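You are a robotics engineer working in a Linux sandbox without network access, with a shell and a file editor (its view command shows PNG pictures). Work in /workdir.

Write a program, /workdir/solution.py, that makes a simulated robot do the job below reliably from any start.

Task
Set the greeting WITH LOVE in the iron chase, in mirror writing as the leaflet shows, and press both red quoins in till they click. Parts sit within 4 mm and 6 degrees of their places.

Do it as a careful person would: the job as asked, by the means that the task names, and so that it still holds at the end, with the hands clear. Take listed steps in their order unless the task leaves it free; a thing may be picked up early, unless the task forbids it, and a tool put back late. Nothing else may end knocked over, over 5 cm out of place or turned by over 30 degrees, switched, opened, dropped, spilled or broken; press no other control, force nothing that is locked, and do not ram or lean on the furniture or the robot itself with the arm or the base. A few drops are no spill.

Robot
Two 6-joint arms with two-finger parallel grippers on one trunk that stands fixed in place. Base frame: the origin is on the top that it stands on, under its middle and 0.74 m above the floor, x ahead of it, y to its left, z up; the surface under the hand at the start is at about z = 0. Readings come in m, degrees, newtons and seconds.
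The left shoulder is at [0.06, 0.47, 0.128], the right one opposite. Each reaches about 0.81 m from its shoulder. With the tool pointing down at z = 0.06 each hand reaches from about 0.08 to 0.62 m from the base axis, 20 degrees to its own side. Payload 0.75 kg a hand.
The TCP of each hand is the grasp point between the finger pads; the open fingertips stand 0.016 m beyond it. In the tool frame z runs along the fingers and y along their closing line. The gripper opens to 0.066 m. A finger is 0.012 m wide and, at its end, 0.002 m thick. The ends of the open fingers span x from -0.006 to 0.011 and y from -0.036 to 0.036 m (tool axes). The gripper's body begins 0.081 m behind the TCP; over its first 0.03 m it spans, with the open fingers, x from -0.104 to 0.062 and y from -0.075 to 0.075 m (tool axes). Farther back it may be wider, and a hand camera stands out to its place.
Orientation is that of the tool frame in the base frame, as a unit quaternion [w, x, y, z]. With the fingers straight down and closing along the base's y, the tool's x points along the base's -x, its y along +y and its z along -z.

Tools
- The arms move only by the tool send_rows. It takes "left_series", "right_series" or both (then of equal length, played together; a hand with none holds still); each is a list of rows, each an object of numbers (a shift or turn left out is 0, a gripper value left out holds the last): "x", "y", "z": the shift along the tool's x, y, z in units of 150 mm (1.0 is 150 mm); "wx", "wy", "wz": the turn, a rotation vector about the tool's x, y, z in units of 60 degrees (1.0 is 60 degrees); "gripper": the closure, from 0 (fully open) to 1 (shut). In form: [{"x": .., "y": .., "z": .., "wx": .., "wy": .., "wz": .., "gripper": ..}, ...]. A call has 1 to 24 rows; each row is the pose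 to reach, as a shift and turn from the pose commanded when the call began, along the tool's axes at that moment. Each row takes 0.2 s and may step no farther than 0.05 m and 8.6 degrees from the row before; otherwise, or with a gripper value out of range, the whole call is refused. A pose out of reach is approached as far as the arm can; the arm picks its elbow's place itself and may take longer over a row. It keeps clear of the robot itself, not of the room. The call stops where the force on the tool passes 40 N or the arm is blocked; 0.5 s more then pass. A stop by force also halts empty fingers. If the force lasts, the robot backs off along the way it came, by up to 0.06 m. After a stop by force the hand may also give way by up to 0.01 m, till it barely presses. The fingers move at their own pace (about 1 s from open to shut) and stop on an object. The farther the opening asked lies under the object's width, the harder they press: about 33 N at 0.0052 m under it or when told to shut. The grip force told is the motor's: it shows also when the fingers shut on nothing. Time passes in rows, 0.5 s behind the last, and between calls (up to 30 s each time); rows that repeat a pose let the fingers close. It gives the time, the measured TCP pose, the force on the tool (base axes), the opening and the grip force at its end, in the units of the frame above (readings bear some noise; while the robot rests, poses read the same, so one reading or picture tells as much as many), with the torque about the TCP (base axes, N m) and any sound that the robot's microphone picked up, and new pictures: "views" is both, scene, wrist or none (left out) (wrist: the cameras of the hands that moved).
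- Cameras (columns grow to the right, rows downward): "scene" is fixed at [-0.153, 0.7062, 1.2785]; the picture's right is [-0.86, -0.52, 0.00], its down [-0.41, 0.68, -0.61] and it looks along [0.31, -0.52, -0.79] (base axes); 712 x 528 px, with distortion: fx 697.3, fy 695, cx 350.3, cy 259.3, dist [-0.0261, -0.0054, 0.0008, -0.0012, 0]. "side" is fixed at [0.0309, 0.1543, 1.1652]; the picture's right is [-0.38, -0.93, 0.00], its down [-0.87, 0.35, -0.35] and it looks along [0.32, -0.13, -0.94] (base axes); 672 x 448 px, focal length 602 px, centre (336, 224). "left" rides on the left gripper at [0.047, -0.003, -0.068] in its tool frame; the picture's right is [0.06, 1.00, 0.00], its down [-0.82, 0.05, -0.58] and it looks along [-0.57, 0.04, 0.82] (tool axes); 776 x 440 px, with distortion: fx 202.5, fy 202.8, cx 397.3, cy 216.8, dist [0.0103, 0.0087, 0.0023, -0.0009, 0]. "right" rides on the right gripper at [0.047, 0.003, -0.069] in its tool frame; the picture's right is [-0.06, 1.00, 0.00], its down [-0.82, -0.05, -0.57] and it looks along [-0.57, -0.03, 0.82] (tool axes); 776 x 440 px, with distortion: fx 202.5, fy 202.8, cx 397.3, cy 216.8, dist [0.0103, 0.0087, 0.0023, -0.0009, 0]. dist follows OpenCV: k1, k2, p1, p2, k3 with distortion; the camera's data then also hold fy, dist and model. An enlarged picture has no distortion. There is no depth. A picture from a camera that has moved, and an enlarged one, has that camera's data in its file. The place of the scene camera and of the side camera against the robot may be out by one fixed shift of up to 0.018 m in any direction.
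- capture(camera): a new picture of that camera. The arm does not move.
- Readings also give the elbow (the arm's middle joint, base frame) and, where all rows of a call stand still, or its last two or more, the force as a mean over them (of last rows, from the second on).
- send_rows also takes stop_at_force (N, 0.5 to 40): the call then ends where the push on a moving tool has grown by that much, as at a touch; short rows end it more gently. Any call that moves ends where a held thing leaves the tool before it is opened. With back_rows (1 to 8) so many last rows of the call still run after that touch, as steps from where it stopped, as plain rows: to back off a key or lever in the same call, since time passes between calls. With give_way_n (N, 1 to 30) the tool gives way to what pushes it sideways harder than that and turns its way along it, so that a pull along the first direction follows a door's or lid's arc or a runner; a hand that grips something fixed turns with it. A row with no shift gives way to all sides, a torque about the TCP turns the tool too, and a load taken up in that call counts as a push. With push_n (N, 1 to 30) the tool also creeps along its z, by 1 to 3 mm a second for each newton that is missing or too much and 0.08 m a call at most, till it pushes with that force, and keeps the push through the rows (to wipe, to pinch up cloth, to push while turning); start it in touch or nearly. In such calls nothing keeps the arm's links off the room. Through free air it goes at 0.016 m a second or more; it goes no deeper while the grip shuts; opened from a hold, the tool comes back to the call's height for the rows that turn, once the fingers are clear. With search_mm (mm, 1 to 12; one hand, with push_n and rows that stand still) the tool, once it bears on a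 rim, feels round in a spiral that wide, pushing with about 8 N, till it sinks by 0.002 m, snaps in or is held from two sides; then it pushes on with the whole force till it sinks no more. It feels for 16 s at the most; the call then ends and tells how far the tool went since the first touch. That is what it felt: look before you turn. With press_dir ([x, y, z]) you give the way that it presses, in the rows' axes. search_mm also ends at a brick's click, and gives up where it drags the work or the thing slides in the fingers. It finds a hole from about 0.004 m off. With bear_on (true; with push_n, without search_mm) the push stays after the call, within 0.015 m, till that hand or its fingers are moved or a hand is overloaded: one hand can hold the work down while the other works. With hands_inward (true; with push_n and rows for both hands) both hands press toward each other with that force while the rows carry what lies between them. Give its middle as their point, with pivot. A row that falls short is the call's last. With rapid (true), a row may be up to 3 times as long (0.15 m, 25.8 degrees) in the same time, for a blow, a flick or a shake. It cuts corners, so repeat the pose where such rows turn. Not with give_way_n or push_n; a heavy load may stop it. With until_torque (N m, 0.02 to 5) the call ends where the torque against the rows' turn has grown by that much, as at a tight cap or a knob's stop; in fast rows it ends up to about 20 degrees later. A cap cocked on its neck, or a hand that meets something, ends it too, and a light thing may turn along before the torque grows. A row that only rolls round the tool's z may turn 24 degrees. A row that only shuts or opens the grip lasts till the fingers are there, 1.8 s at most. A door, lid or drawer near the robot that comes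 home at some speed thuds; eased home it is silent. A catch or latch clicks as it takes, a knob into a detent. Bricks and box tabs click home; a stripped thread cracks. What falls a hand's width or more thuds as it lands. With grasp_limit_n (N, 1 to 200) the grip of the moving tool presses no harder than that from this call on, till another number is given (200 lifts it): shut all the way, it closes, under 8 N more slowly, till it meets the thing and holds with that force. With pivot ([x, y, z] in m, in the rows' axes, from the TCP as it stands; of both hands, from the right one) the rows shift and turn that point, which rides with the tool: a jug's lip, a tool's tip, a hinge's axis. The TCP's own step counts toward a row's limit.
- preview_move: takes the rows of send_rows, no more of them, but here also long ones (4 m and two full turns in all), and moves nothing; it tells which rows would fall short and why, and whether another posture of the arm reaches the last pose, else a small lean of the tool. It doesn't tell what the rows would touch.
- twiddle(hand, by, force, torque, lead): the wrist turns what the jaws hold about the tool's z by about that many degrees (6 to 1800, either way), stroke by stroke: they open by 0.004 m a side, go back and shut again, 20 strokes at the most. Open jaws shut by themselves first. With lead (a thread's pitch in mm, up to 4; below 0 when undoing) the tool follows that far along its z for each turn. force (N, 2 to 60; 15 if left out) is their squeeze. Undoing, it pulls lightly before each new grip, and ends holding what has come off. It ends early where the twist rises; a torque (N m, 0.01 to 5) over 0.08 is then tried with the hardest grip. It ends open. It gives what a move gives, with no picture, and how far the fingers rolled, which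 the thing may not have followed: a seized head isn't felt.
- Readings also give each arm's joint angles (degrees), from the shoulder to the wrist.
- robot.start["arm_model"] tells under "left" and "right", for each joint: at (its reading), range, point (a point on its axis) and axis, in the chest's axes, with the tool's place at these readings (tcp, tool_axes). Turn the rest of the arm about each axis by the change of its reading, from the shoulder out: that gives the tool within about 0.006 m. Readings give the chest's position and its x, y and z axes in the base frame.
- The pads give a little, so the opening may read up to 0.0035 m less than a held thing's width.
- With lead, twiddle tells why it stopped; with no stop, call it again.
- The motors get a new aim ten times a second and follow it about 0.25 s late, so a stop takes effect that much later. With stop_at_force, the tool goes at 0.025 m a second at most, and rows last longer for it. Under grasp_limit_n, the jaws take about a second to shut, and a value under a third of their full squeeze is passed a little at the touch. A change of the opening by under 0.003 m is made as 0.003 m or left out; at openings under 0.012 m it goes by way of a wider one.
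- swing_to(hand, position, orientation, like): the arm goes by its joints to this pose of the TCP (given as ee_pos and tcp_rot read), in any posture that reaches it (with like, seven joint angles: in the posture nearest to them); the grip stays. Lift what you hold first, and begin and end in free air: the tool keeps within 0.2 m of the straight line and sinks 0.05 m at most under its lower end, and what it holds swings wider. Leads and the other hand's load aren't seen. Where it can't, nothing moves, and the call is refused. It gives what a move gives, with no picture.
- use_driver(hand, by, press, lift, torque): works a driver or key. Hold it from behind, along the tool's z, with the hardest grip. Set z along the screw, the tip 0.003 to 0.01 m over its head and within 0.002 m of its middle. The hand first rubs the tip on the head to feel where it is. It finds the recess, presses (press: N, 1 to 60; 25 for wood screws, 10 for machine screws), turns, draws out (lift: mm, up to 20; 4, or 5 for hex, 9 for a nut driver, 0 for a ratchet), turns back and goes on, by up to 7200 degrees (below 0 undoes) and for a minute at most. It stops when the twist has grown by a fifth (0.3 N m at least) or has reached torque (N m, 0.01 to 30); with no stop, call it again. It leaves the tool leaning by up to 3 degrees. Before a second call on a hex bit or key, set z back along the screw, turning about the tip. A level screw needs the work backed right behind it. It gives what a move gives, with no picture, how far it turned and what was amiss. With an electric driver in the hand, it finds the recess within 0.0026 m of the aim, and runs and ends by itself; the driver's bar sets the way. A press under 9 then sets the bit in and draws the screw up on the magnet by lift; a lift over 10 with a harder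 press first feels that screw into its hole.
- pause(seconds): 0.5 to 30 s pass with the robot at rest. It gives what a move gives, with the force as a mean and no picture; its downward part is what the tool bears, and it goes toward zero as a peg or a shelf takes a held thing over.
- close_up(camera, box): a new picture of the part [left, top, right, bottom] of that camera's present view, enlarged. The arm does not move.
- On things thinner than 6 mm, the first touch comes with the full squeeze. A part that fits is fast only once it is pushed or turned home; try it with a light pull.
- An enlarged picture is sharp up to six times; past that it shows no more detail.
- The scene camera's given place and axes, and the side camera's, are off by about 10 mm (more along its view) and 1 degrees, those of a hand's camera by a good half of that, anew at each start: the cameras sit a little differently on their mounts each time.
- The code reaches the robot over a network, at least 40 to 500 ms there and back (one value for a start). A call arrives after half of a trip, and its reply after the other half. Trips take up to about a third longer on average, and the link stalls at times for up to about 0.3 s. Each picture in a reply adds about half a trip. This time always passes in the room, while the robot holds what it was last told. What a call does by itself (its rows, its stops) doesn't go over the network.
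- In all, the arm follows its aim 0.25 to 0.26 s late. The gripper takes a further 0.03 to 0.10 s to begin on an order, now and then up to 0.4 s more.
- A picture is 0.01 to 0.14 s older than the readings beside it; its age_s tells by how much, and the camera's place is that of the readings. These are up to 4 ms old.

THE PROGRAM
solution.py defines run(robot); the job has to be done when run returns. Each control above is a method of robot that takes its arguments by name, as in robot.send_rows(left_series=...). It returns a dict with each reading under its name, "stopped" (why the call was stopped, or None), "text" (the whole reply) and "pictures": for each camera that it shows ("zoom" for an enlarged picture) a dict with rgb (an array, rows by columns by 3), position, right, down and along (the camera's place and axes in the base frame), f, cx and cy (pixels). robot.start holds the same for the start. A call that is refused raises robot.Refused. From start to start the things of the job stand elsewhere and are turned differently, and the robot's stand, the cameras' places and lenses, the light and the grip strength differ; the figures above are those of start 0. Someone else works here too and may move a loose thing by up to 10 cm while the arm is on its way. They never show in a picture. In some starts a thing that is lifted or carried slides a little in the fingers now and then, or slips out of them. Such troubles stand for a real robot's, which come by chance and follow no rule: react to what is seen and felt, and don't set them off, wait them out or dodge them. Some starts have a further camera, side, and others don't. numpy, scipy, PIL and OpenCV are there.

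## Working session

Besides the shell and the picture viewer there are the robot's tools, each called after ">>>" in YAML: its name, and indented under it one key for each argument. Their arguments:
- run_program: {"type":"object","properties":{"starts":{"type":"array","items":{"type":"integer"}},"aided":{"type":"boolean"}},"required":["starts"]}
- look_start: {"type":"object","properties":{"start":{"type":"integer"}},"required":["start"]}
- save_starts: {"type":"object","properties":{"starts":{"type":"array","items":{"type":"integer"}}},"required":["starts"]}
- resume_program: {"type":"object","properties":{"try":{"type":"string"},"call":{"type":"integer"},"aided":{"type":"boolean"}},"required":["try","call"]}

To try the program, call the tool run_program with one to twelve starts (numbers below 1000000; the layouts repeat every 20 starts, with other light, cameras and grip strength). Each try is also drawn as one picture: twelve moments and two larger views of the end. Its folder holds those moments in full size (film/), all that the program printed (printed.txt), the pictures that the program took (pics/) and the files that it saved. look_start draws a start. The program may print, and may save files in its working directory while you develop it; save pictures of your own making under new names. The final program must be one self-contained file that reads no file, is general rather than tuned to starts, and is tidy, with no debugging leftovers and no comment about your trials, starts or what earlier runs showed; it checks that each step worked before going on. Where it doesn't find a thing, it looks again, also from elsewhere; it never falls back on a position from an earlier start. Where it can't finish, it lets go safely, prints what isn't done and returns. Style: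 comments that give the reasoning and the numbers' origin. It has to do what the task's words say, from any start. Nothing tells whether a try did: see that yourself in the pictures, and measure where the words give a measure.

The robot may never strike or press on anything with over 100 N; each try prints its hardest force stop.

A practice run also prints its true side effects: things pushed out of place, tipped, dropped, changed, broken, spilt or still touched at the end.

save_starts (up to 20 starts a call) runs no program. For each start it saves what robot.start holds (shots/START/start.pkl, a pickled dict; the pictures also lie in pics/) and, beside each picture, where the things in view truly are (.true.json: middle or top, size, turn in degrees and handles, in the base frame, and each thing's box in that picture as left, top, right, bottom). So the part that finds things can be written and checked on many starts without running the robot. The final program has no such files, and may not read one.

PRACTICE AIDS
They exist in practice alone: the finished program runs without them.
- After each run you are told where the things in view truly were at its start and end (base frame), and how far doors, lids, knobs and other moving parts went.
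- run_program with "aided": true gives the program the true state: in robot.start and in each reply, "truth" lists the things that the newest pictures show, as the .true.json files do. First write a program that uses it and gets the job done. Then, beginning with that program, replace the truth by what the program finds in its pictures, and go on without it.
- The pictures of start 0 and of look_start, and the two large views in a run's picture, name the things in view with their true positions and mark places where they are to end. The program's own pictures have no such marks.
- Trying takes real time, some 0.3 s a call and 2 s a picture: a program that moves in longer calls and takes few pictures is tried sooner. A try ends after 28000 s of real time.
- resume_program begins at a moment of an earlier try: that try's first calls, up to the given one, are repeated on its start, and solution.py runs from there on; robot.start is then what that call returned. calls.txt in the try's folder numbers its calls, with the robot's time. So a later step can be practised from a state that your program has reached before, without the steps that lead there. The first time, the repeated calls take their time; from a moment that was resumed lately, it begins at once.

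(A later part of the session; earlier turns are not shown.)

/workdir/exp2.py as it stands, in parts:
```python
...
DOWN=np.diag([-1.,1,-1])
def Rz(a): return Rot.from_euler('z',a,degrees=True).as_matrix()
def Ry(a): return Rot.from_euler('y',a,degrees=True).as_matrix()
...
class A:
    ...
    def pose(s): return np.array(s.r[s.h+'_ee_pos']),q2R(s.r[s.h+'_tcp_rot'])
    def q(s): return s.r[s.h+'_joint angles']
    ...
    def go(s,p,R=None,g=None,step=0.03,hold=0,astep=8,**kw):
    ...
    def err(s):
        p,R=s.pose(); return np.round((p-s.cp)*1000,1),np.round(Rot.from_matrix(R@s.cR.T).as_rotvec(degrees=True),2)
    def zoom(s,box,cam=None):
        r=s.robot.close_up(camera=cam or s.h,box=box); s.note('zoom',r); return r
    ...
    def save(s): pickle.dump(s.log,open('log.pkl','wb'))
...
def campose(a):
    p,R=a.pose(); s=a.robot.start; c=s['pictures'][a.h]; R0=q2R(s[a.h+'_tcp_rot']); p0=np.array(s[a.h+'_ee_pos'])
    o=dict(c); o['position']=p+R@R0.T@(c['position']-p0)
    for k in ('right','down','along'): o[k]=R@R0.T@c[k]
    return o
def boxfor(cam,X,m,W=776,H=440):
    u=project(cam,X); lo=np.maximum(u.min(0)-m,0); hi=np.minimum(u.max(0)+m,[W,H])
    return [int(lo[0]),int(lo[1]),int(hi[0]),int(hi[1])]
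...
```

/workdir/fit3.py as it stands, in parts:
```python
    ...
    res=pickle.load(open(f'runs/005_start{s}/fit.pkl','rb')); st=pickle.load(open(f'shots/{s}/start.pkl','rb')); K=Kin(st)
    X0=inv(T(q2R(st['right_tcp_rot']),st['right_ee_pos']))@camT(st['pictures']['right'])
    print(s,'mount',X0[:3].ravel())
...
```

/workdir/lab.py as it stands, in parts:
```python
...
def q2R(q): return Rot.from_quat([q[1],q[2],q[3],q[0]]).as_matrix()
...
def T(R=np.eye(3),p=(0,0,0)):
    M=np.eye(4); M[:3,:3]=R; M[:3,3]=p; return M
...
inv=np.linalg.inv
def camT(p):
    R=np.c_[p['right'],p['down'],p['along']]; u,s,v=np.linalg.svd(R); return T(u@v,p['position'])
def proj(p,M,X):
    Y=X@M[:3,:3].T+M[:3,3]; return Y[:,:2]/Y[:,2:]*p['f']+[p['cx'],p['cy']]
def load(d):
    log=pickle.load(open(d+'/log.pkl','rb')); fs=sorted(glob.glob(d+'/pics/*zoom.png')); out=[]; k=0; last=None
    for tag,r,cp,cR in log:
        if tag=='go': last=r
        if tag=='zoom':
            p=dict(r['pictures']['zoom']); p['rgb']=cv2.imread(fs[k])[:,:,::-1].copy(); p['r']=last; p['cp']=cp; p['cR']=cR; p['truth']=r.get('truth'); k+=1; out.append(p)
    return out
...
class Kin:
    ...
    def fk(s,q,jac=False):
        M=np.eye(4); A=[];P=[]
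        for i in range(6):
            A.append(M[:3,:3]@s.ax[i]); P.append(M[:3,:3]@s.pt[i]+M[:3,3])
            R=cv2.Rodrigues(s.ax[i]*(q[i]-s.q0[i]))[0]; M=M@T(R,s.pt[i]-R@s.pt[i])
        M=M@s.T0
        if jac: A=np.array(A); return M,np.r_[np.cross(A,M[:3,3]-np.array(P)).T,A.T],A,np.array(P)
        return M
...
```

```bash
cd /workdir; python3 -c "import matplotlib" ; cat > plot.py <<'EOF'
import numpy as np, cv2
def plot(panels,fn,w=1500,h=230):
    ims=[]
    for title,series in panels:
        im=np.full((h,w,3),255,np.uint8)
        xs=np.concatenate([s[0] for s in series]); ys=np.concatenate([s[1] for s in series]); x0,x1,y0,y1=xs.min(),xs.max(),ys.min(),ys.max()+1e-9
        for k,(x,y) in enumerate(series):
            P=np.c_[(np.array(x)-x0)/(x1-x0)*(w-60)+50,h-10-(np.array(y)-y0)/(y1-y0)*(h-20)].astype(np.int32); c=[(0,0,255),(255,0,0),(0,150,0),(0,0,0)][k%4]
            cv2.polylines(im,[P],False,c,1,cv2.LINE_AA)
            for p in P: cv2.circle(im,tuple(p),2,c,-1)
        cv2.putText(im,'%.2f'%y1,(0,14),0,.4,(0,0,0)); cv2.putText(im,'%.2f'%y0,(0,h-4),0,.4,(0,0,0)); cv2.putText(im,title+'  x %.1f..%.1f'%(x0,x1),(60,14),0,.5,(0,0,0)); im[-1]=0; ims.append(im)
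    cv2.imwrite(fn,np.vstack(ims))
EOF
cat > id1.py <<'EOF'
from lab import *; from plot import plot
d=sorted(glob.glob('runs/*/id.pkl'))[-1]; o=pickle.load(open(d,'rb'))
t=np.array([x[1] for x in o]); qc=np.degrees([x[2] for x in o]); q=np.array([x[3] for x in o])[:,J]
plot([('j%d'%j,[(t,qc[:,j]),(t,q[:,j])]) for j in range(6)],'tmp/a.png')
EOF
python3 id1.py
```

```text
Traceback (most recent call last):
  File "<string>", line 1, in <module>
    import matplotlib
ModuleNotFoundError: No module named 'matplotlib'
```

View /workdir/tmp/a.png

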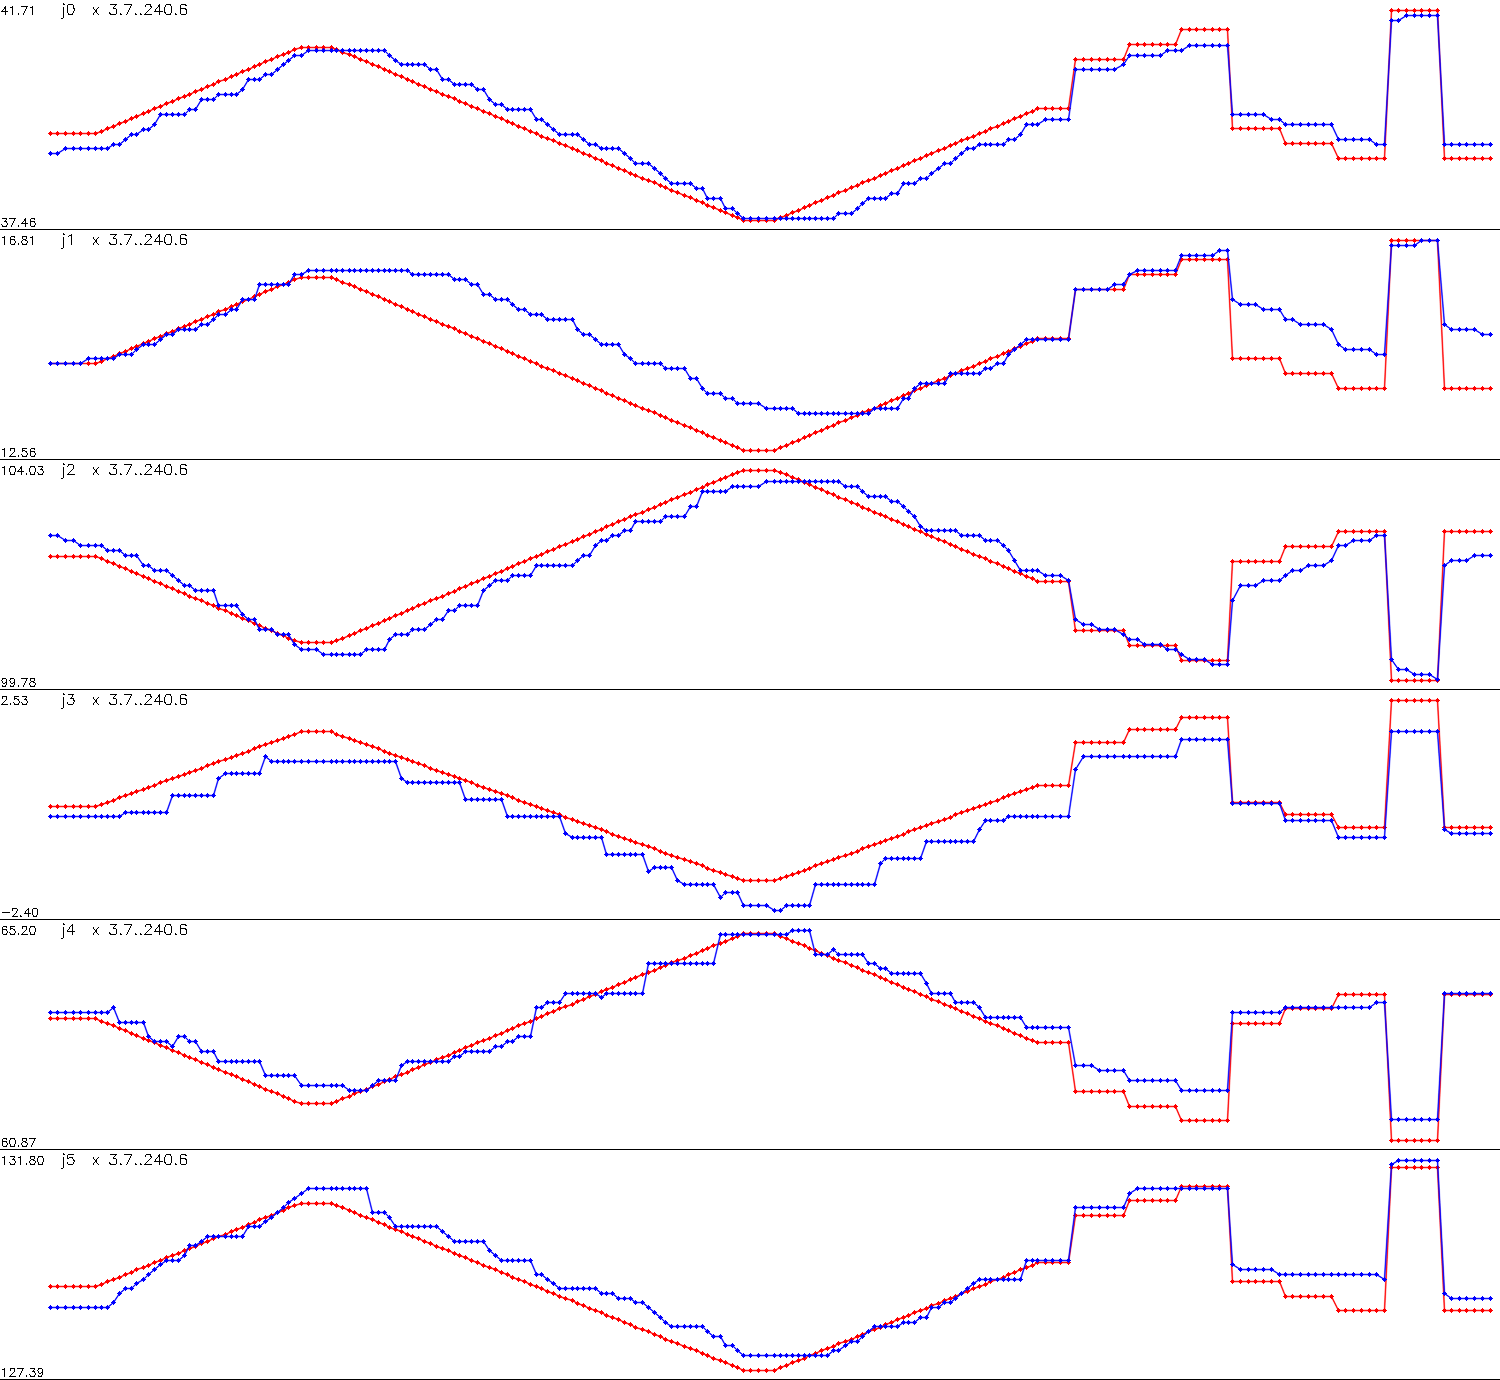

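```bash
cd /workdir; cat > id2.py <<'EOF'
from lab import *; from plot import plot
d=sorted(glob.glob('runs/*/id.pkl'))[-1]; o=pickle.load(open(d,'rb')); K=Kin(pickle.load(open('shots/16/start.pkl','rb')))
t=np.array([x[1] for x in o]); E=[];F=[];D=[]
for x in o:
    M=K.fk(x[2]); R=q2R(x[5]); E.append(np.r_[(x[4]-M[:3,3])*1e3,Rot.from_matrix(R@M[:3,:3].T).as_rotvec(degrees=True)]); F.append(x[6])
    D.append((K.fk(np.radians(x[3])[J])[:3,3]-x[4])*1e3)
E=np.array(E);F=np.array(F); print(np.std(D,0),np.mean(D,0))
plot([('e%d'%j,[(t,E[:,j])]+([(t,F[:,j]/2)] if j<3 else [])) for j in range(6)],'tmp/a.png',h=200)
EOF
python3 id2.py
```

```text
[0.228 0.244 0.272] [ 0.03  -0.039  0.032]
```

View /workdir/tmp/a.png

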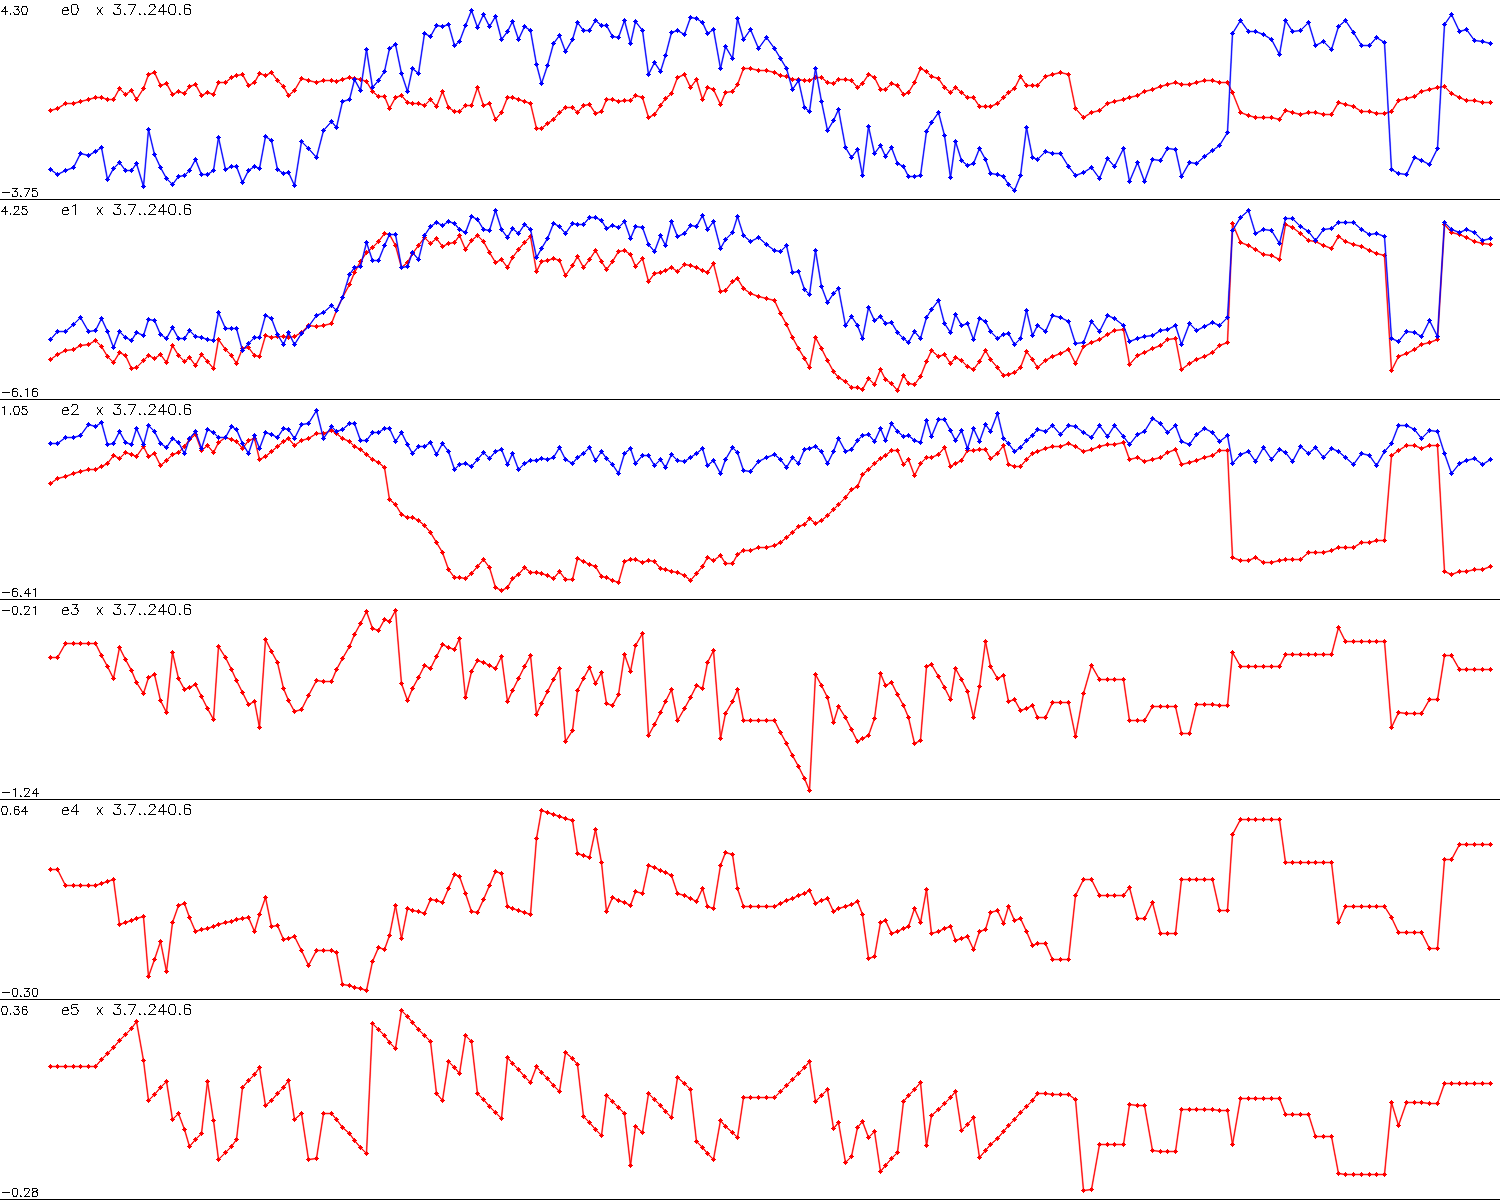

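```bash
cd /workdir; cat exp2.py > solution.py; cat >> solution.py <<'EOF'
def run(robot):
    a=A(robot); K=Kin(robot.start)
    TT=[(t['name'],np.array(t['centre'])) for t in robot.start['truth'] if t['centre'][1]<0.1 and 'chase' not in t['name'] and 'bar' not in t['name']]
    if abs(robot.start['right_ee_pos'][0]-.3946)<.002:
        TT=[t for t in TT if t[1][1]<0]+[('k',np.array([.236,.025,.021])),('f',np.array([.324,-.368,.021])),('n',np.array([.44,-.03,.021]))]
    else: TT=[t for t in TT if t[0] in('letter t block','letter e block','letter o block','letter v block')]
    TT.sort(key=lambda t:np.arctan2(t[1][1]+.47,t[1][0]-.06)); names=[]
    a.go([0.35,-0.45,.2],DOWN)
    for n,c in TT:
        az=np.degrees(np.arctan2(c[1]+.47,c[0]-.06)); r=np.hypot(c[1]+.47,c[0]-.06)
        for view in (0,1):
            R=Rz(az+(0 if view==0 else 35))@Ry(-5 if view else 0)@DOWN
            cam=c+[0,0,.135] if view==0 else c+R@[.085,0,-.135]
            if view==0: cam=cam-Rz(az)@[0.015,0,0]
            p=cam-R@[.047,.003,-.069]
            a.go(p,R,hold=4)
            a.zoom(boxfor(campose(a),c+np.array([[1,0,0],[-1,0,0],[0,1,0],[0,-1,0]])*.036,2)); names.append(n)
    sc=robot.start['pictures']['scene']; p=np.array([.3,-.1,.25]); v=sc['position']-p; v/=np.linalg.norm(v)
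    z=np.array([0,0,-1.]); z-=v*(z@v); z/=np.linalg.norm(z)
    a.go(p,DOWN)
    for R,g in ((np.c_[np.cross(v,z),v,z],0),(np.c_[v,np.cross(z,v),z],0),(None,.48)):
        a.go(p,R,g=g,hold=6); pp,RR=a.pose(); print(a.err())
        a.zoom(boxfor(sc,[pp+RR@[x,y,zz] for x in(-.13,.1) for y in(-.1,.1) for zz in(-.22,.03)],5,712,528),'scene')
        a.zoom(boxfor(sc,[pp+RR@[x,y,zz] for x in(-.04,.04) for y in(-.05,.05) for zz in(-.06,.03)],5,712,528),'scene')
    pickle.dump(names,open('names.pkl','wb')); a.save()
EOF
```

```text
(no output)
```

>>> run_program:
  starts: [13,2]
  aided: true

```text
start 13: the program ran to its end; ended at 84 s after 63 calls; force stops 0; side effects: none; picture: runs/007_start13/film.png
truly, at the start (base frame, m): iron chase middle [0.324, -0.208, 0.017], turned -88.0 degrees; wooden spacing bar middle [0.459, -0.204, 0.023], turned -88.0 degrees; letter o block middle [0.173, -0.059, 0.021], turned 132.0 degrees; letter t block middle [0.47, 0.065, 0.021], turned -179.0 degrees; heart block middle [0.213, -0.191, 0.021], turned -81.0 degrees; letter w block middle [0.201, -0.13, 0.021], turned 119.0 degrees; letter e block middle [0.404, 0.055, 0.021], turned 86.0 degrees; letter v block middle [0.182, -0.4, 0.021], turned 171.0 degrees; letter h block middle [0.489, -0.468, 0.021], turned 73.0 degrees; letter l block middle [0.269, -0.351, 0.021], turned 29.0 degrees; hexagon block middle [0.503, -0.232, 0.021], turned -93.0 degrees; letter i block middle [0.474, -0.379, 0.021], turned -9.0 degrees; red spring quoin middle [0.523, -0.416, 0.019], turned -6.0 degrees; red spring quoin middle [0.211, -0.28, 0.019], turned -120.0 degrees; brown spacer strip middle [0.455, 0.387, 0.021], turned -90.0 degrees; teal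 back cover middle [0.35, 0.387, 0.037], turned -90.0 degrees
truly, at the end (base frame, m): iron chase middle [0.324, -0.208, 0.017], turned -88.0 degrees; wooden spacing bar middle [0.459, -0.204, 0.023], turned -88.0 degrees; letter o block middle [0.173, -0.059, 0.021], turned 132.0 degrees; letter t block middle [0.47, 0.065, 0.021], turned -179.0 degrees; heart block middle [0.213, -0.191, 0.021], turned -81.0 degrees; letter w block middle [0.201, -0.13, 0.021], turned 119.0 degrees; letter e block middle [0.404, 0.055, 0.021], turned 86.0 degrees; letter v block middle [0.182, -0.4, 0.021], turned 171.0 degrees; letter h block middle [0.489, -0.468, 0.021], turned 73.0 degrees; letter l block middle [0.269, -0.351, 0.021], turned 29.0 degrees; hexagon block middle [0.503, -0.232, 0.021], turned -93.0 degrees; letter i block middle [0.474, -0.379, 0.021], turned -9.0 degrees; red spring quoin middle [0.523, -0.416, 0.019], turned -6.0 degrees; red spring quoin middle [0.211, -0.28, 0.019], turned -120.0 degrees; brown spacer strip middle [0.455, 0.387, 0.021], turned -90.0 degrees; teal back cover middle [0.35, 0.387, 0.037], turned -90.0 degrees
(array([ 55.8, -78.9, -13.7]), array([ -1.71,   0.59, -14.24]))
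(array([ 55.7, -80. , -14.7]), array([ -1.79,   0.53, -13.18]))
(array([ 55.8, -80. , -14.8]), array([ -1.79,   0.53, -13.18]))

start 2: the program ran to its end; ended at 37 s after 27 calls; force stops 0; side effects: none; picture: runs/007_start2/film.png
truly, at the start (base frame, m): iron chase middle [0.35, -0.217, 0.017], turned -90.0 degrees; wooden spacing bar middle [0.485, -0.217, 0.023], turned -90.0 degrees; letter o block middle [0.307, -0.076, 0.021], turned -55.0 degrees; letter t block middle [0.258, -0.142, 0.021], turned -81.0 degrees; heart block middle [0.368, 0.082, 0.016], turned 98.0 degrees; letter w block middle [0.535, -0.22, 0.021], turned -161.0 degrees; letter e block middle [0.223, -0.033, 0.021], turned 180.0 degrees; letter v block middle [0.25, -0.334, 0.021], turned 18.0 degrees; letter h block middle [0.187, -0.188, 0.017], turned 99.0 degrees; letter l block middle [0.295, -0.394, 0.021], turned -144.0 degrees; hexagon block middle [0.435, -0.486, 0.021], turned 172.0 degrees; letter i block middle [0.586, -0.479, 0.012], turned 169.0 degrees; red spring quoin middle [0.478, -0.403, 0.019], turned -80.0 degrees; red spring quoin middle [0.527, -0.479, 0.019], turned -13.0 degrees; brown spacer strip middle [0.455, 0.387, 0.021], turned -90.0 degrees; teal front cover middle [0.428, 0.582, 0.024], turned -90.0 degrees
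truly, at the end (base frame, m): iron chase middle [0.35, -0.217, 0.017], turned -90.0 degrees; wooden spacing bar middle [0.485, -0.217, 0.023], turned -90.0 degrees; letter o block middle [0.307, -0.076, 0.021], turned -55.0 degrees; letter t block middle [0.258, -0.142, 0.021], turned -81.0 degrees; heart block middle [0.368, 0.082, 0.016], turned 98.0 degrees; letter w block middle [0.535, -0.22, 0.021], turned -161.0 degrees; letter e block middle [0.223, -0.033, 0.021], turned 180.0 degrees; letter v block middle [0.25, -0.334, 0.021], turned 18.0 degrees; letter h block middle [0.187, -0.188, 0.017], turned 99.0 degrees; letter l block middle [0.295, -0.394, 0.021], turned -144.0 degrees; hexagon block middle [0.435, -0.486, 0.021], turned 172.0 degrees; letter i block middle [0.586, -0.479, 0.012], turned 169.0 degrees; red spring quoin middle [0.478, -0.403, 0.019], turned -80.0 degrees; red spring quoin middle [0.527, -0.479, 0.019], turned -13.0 degrees; letter k block middle [0.27, 0.018, 0.021], turned -85.0 degrees; green project board middle [0.38, -0.217, 0.009], turned -90.0 degrees
(array([ 2.7,  1.5, -9. ]), array([-1.44,  0.29,  0.08]))
(array([ 1.4,  0.7, -8.3]), array([-1.21,  0.15,  0.44]))
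(array([ 1.6,  0.9, -8. ]), array([-1.27,  0.06,  0.42]))
```

```bash
cd /workdir; cat > mont.py <<'EOF'
import cv2,numpy as np,sys
def mont(ims,cols,w,h,fn='tmp/a.png',labels=None):
    ims=[cv2.resize(cv2.imread(i) if isinstance(i,str) else i,(w,h),interpolation=cv2.INTER_AREA) for i in ims]
    for k,i in enumerate(ims): cv2.putText(i,str(labels[k] if labels else k),(3,16),0,.55,(0,255,255),2)
    while len(ims)%cols: ims.append(np.zeros((h,w,3),np.uint8))
    cv2.imwrite(fn,np.vstack([np.hstack(ims[i:i+cols]) for i in range(0,len(ims),cols)]))
EOF
python3 -c "
from mont import *; import glob
fs=sorted(glob.glob('runs/007_start13/pics/*zoom.png'))[:-6]+sorted(glob.glob('runs/007_start2/pics/*zoom.png'))[:-6]
mont(fs,6,320,183)
"
```

```text
(no output)
```

View /workdir/tmp/a.png

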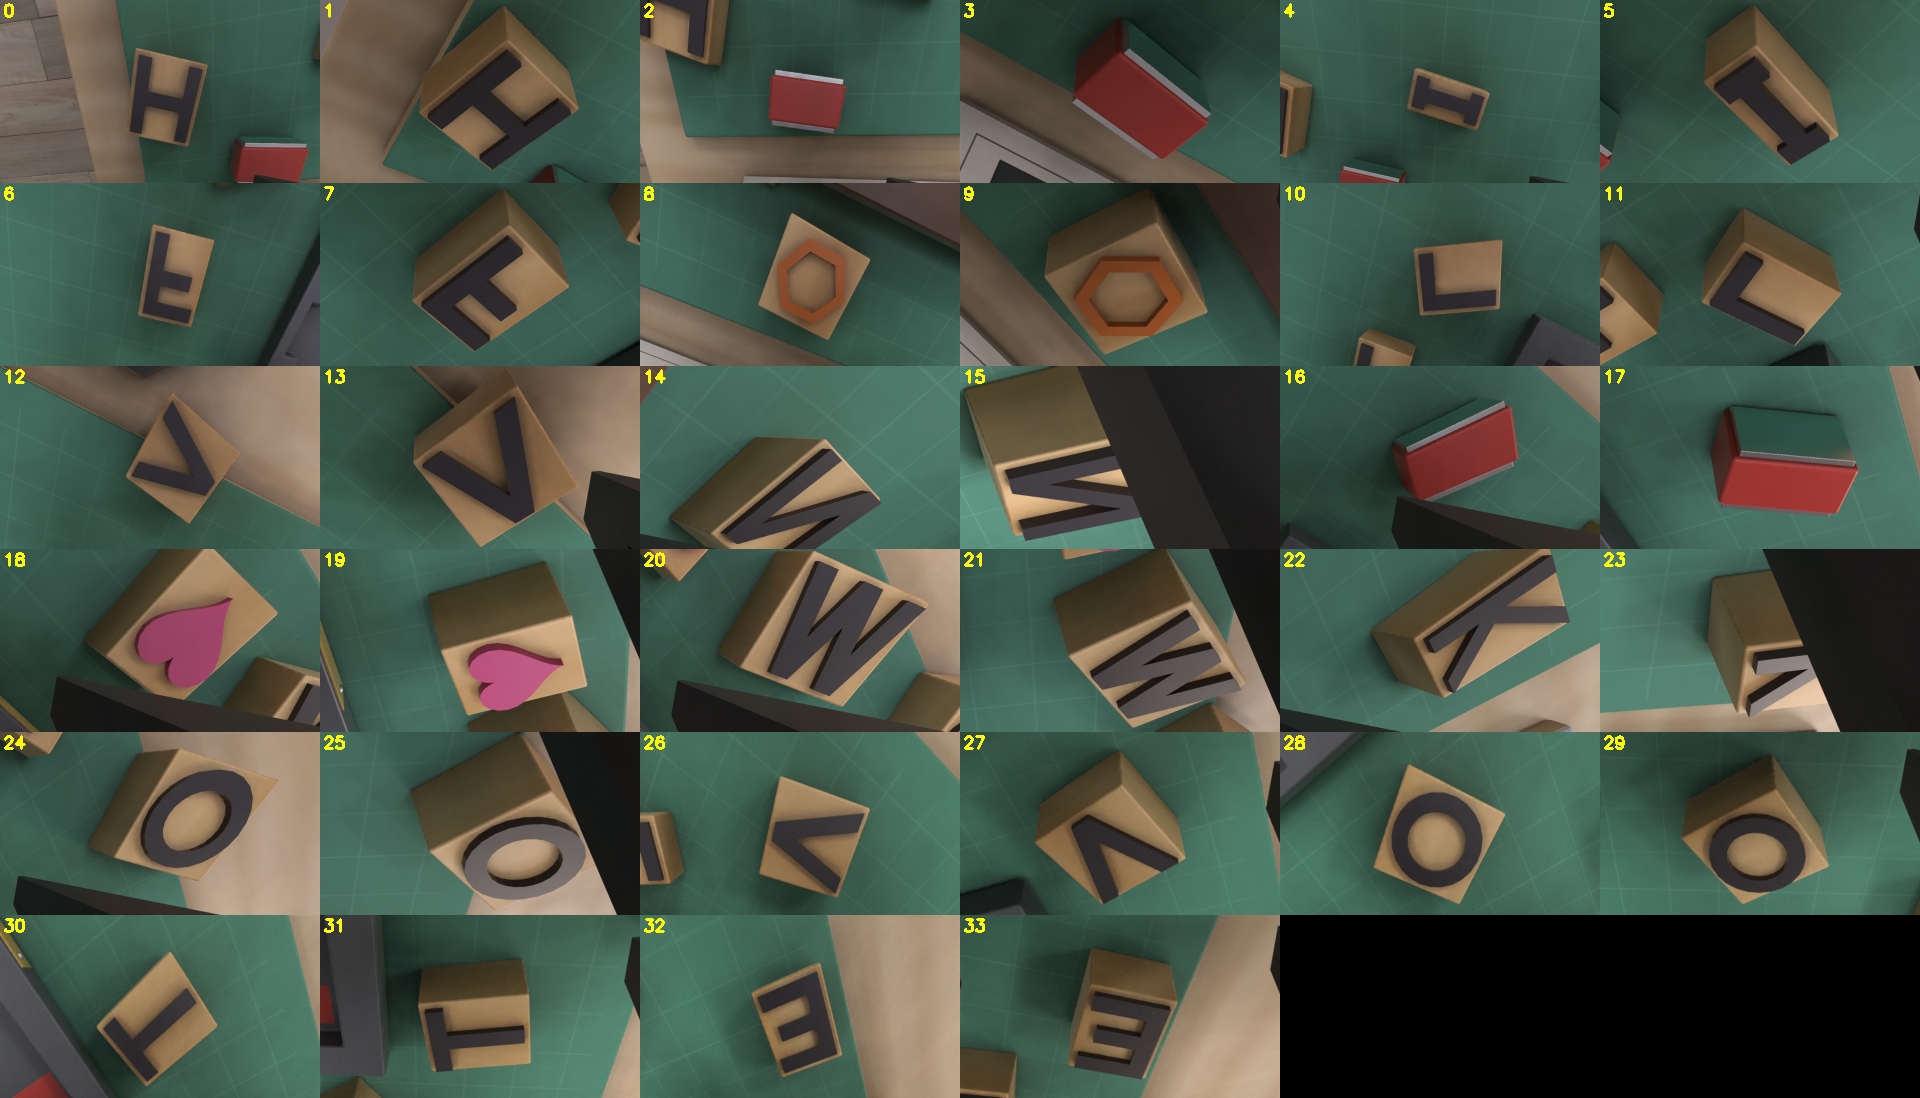

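```bash
cd /workdir; python3 -c "
from lab import *
log=pickle.load(open('runs/007_start13/log.pkl','rb'))
for i,(tag,r,cp,cR) in enumerate(log):
    if tag=='go' and 22<i<34:
        print(i,r['stopped'],(np.array(r['right_ee_pos'])-cp)*1e3,r['right_joint angles'],[l for l in r['text'].split('\n') if not l.startswith(('left','right_','chest','time','right joints'))])
from mont import *
fs=sorted(glob.glob('runs/007_start2/pics/*zoom.png'))[-6:]
mont([fs[i] for i in (0,2,1,5)],2,712,526)
"
```

```text
23 None [1.155 0.395 0.363] [19.1, -23.9, 0.0, 142.5, 3.7, 57.8, -47.7] []
25 None [ 2.151 -1.523  0.9  ] [28.7, -29.7, 0.0, 145.5, -0.6, 64.0, -1.2] []
27 None [22.92  25.447  3.163] [21.3, -40.4, 0.0, 151.8, 1.2, 65.8, -27.8] ["right hand out of reach, approached as far as the arm can: row 3 (row 3: the arm would meet the robot's body; short by 0.004 m and 2.0 degrees)"]
29 None [  71.114 -127.457  -21.9  ] [35.4, 63.3, 0.0, 16.0, -0.6, 103.3, -0.3] ['right hand out of reach, approached as far as the arm can: row 16 (row 16: the arm is stretched; short by 0.019 m and 1.0 degrees)']
31 None [  54.534 -118.113  -27.437] [31.9, 35.6, 0.0, 70.3, 2.3, 73.3, -38.8] []
33 None [ 19.342 -62.685  -8.8  ] [38.3, -12.0, 0.0, 133.8, -0.5, 60.0, 0.6] []
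```

View /workdir/tmp/a.png

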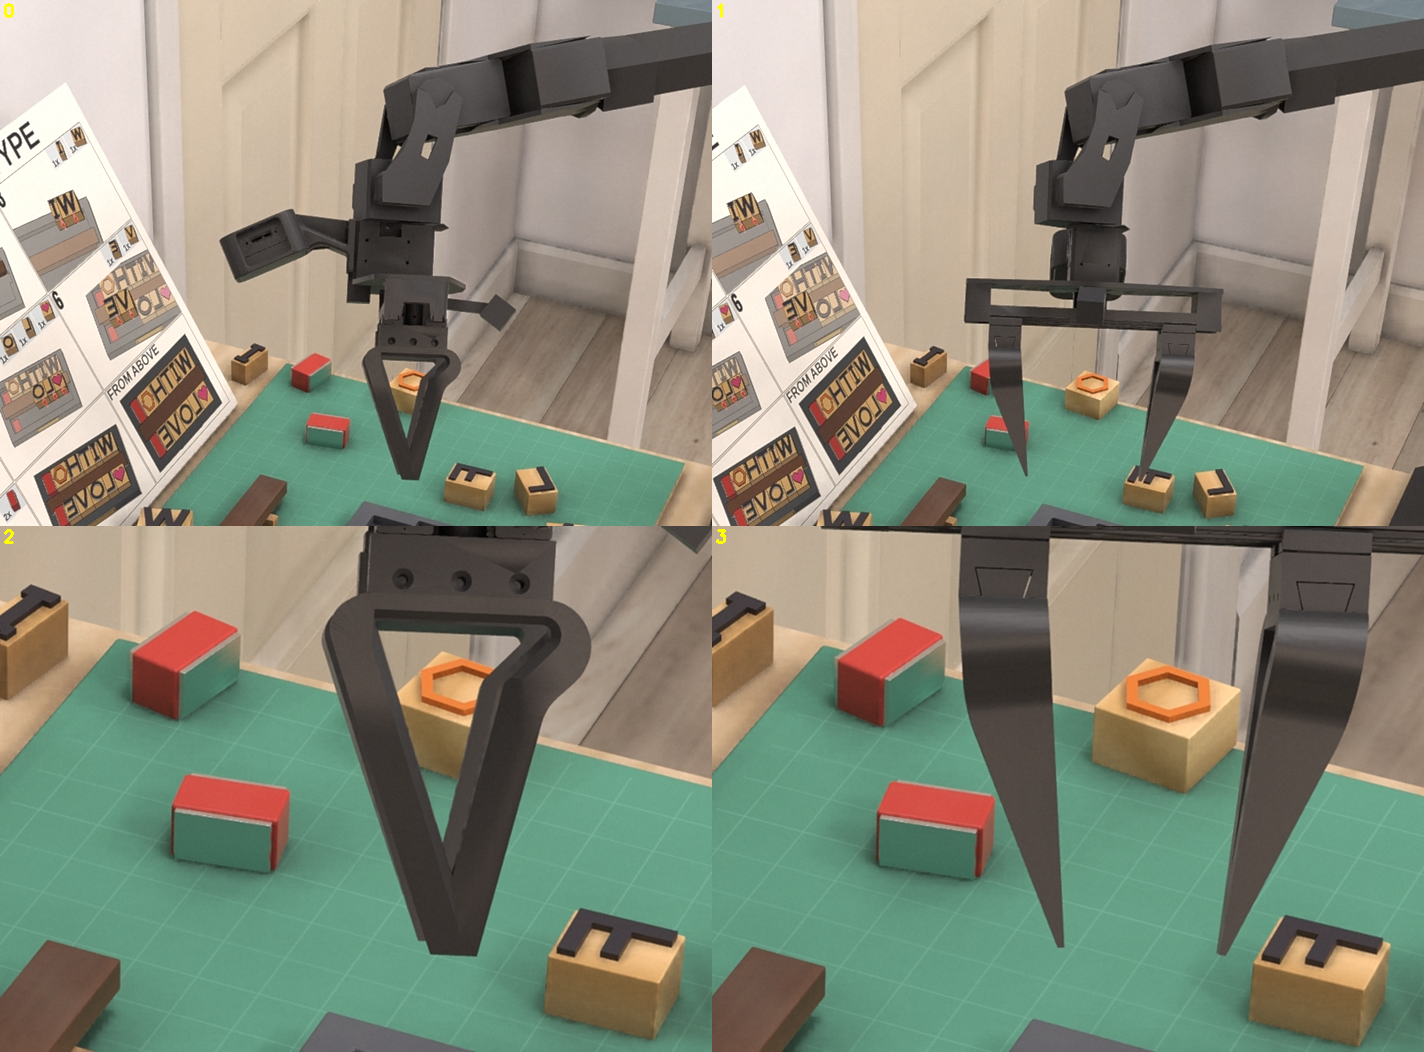

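```bash
cd /workdir; cat > g1.py <<'EOF'
from lab import *
from mont import mont
P=load('runs/007_start2')[-6:]; ims=[]
for k,ax,rng in ((0,0,(-130,90,-230,30)),(2,1,(-110,110,-230,30)),(1,0,(-44,44,-74,30)),(5,1,(-44,44,-74,30))):
    p=P[k]; r=p['r']; M=inv(camT(p))@T(q2R(r['right_tcp_rot']),r['right_ee_pos'])
    s=780/(rng[3]-rng[2]); a,b=np.meshgrid(np.arange(rng[0],rng[1],1/s),np.arange(rng[2],rng[3],1/s))
    def pt(a,b):
        X=np.zeros((np.size(a),3)); X[:,ax]=np.ravel(a); X[:,2]=np.ravel(b); return X/1000
    anchor={0:((409,478),(0,16)),2:((372,479),(0,16)),1:((449,428),(0,16)),5:((430,425),(0,16))}[k]
    u=proj(p,M,pt(a,b))-proj(p,M,pt(*anchor[1]))+anchor[0]
    im=cv2.remap(p['rgb'][:,:,::-1],u[:,0].reshape(a.shape).astype(np.float32),u[:,1].reshape(a.shape).astype(np.float32),cv2.INTER_LINEAR)
    g=20 if k in(0,2) else 10
    for x in range(-200,200,g):
        c=int((x-rng[0])*s); cv2.line(im,(c,0),(c,800),(0,255,255),1); cv2.putText(im,str(x),(c+2,770),0,.4,(255,0,0))
    for z in range(-240,40,g):
        c=int((z-rng[2])*s); cv2.line(im,(0,c),(800,c),(0,255,255),1); cv2.putText(im,str(z),(2,c-2),0,.4,(255,0,0))
    ims.append(im)
mont(ims,2,660,780)
EOF
python3 g1.py
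```

```text
(no output)
```

View /workdir/tmp/a.png

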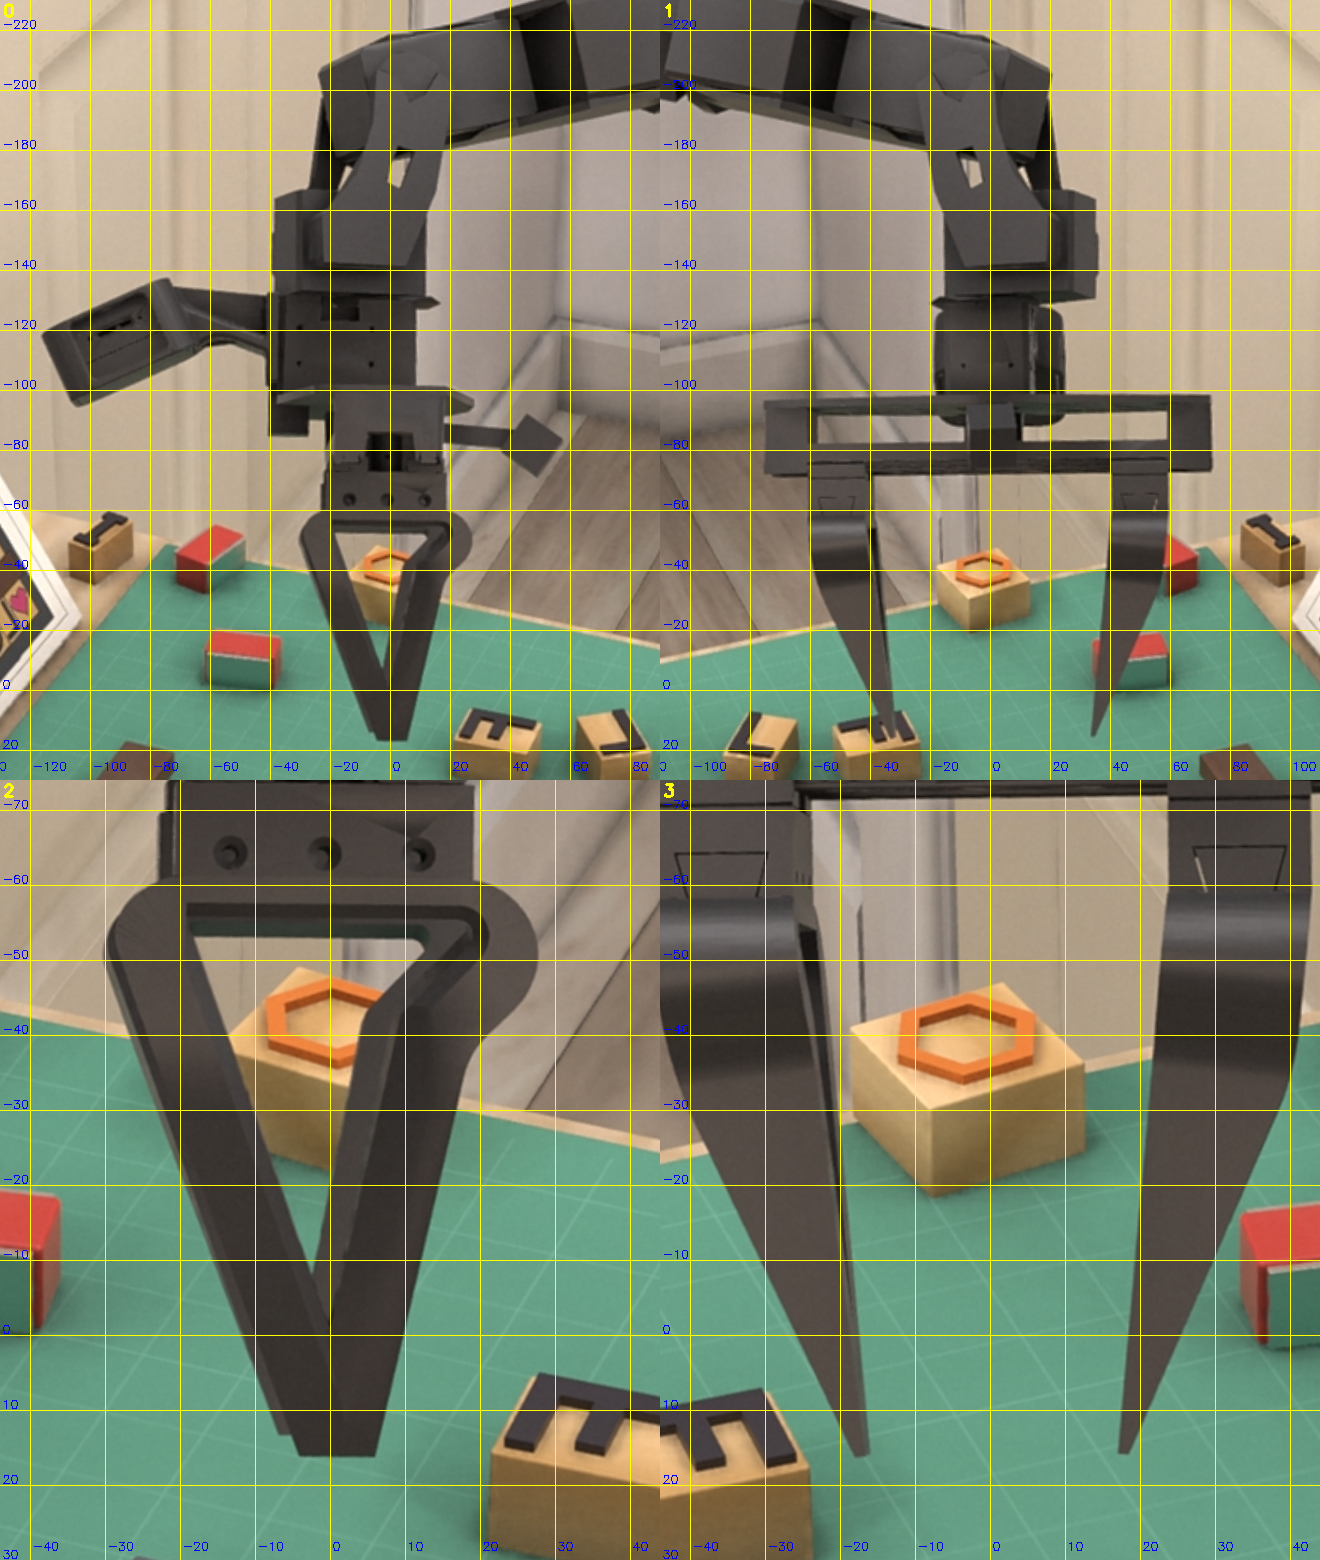

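```bash
cd /workdir; cat exp2.py > solution.py; cat >> solution.py <<'EOF'
def run(robot):
    a=A(robot); K=Kin(robot.start)
    TT=[('n',np.array([.435,-.04,.021])),('q',np.array([.211,-.28,.019])),('heart',np.array([.213,-.191,.021])),('w',np.array([.201,-.13,.021])),('k',np.array([.236,.025,.021]))]
    names=[]
    a.go([0.35,-0.45,.2],DOWN)
    for n,c in TT:
        az=np.degrees(np.arctan2(c[1]+.47,c[0]-.06)); r=np.hypot(c[1]+.47,c[0]-.06)
        for view in (0,1):
            R=Rz(az+(0 if view==0 else 35))@Ry(-8 if view or n=='n' else 0)@DOWN
            cam=c+[0,0,.135] if view==0 else c+R@[.085,0,-.135]
            if view==0: cam=cam-Rz(az)@[0.015,0,0]
            p=cam-R@[.047,.003,-.069]
            a.go(p,R,hold=4)
            a.zoom(boxfor(campose(a),c+np.array([[1,0,0],[-1,0,0],[0,1,0],[0,-1,0]])*.04,2)); names.append(n)
    a.go([0.3,-0.35,.25],DOWN)
    for g in (0,.48,.62,1):
        a.go(a.cp,g=g,hold=7); a.zoom([290,140,500,260]); print(a.r['right_gripper_width'])
    a.save()
EOF
```

```text
(no output)
```

>>> run_program:
  starts: [13]

```text
start 13: the program ran to its end; ended at 44 s after 30 calls; force stops 0; side effects: none; picture: runs/008_start13/film.png
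truly, at the start (base frame, m): iron chase middle [0.324, -0.208, 0.017], turned -88.0 degrees; wooden spacing bar middle [0.459, -0.204, 0.023], turned -88.0 degrees; letter o block middle [0.173, -0.059, 0.021], turned 132.0 degrees; letter t block middle [0.47, 0.065, 0.021], turned -179.0 degrees; heart block middle [0.213, -0.191, 0.021], turned -81.0 degrees; letter w block middle [0.201, -0.13, 0.021], turned 119.0 degrees; letter e block middle [0.404, 0.055, 0.021], turned 86.0 degrees; letter v block middle [0.182, -0.4, 0.021], turned 171.0 degrees; letter h block middle [0.489, -0.468, 0.021], turned 73.0 degrees; letter l block middle [0.269, -0.351, 0.021], turned 29.0 degrees; hexagon block middle [0.503, -0.232, 0.021], turned -93.0 degrees; letter i block middle [0.474, -0.379, 0.021], turned -9.0 degrees; red spring quoin middle [0.523, -0.416, 0.019], turned -6.0 degrees; red spring quoin middle [0.211, -0.28, 0.019], turned -120.0 degrees; brown spacer strip middle [0.455, 0.387, 0.021], turned -90.0 degrees; teal back cover middle [0.35, 0.387, 0.037], turned -90.0 degrees
truly, at the end (base frame, m): iron chase middle [0.324, -0.208, 0.017], turned -88.0 degrees; wooden spacing bar middle [0.459, -0.204, 0.023], turned -88.0 degrees; letter o block middle [0.173, -0.059, 0.021], turned 132.0 degrees; letter t block middle [0.47, 0.065, 0.021], turned -179.0 degrees; heart block middle [0.213, -0.191, 0.021], turned -81.0 degrees; letter w block middle [0.201, -0.13, 0.021], turned 119.0 degrees; letter e block middle [0.404, 0.055, 0.021], turned 86.0 degrees; letter v block middle [0.182, -0.4, 0.021], turned 171.0 degrees; letter h block middle [0.489, -0.468, 0.021], turned 73.0 degrees; letter l block middle [0.269, -0.351, 0.021], turned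 29.0 degrees; hexagon block middle [0.503, -0.232, 0.021], turned -93.0 degrees; letter i block middle [0.474, -0.379, 0.021], turned -9.0 degrees; red spring quoin middle [0.523, -0.416, 0.019], turned -6.0 degrees; red spring quoin middle [0.211, -0.28, 0.019], turned -120.0 degrees; brown spacer strip middle [0.455, 0.387, 0.021], turned -90.0 degrees; teal back cover middle [0.35, 0.387, 0.037], turned -90.0 degrees
0.066
0.0341
0.025
0.0
```

```bash
cd /workdir; python3 -c "
from mont import *; import glob
fs=sorted(glob.glob('runs/008_start13/pics/*zoom.png'))
mont(fs,4,388,222)
"
```

```text
(no output)
```

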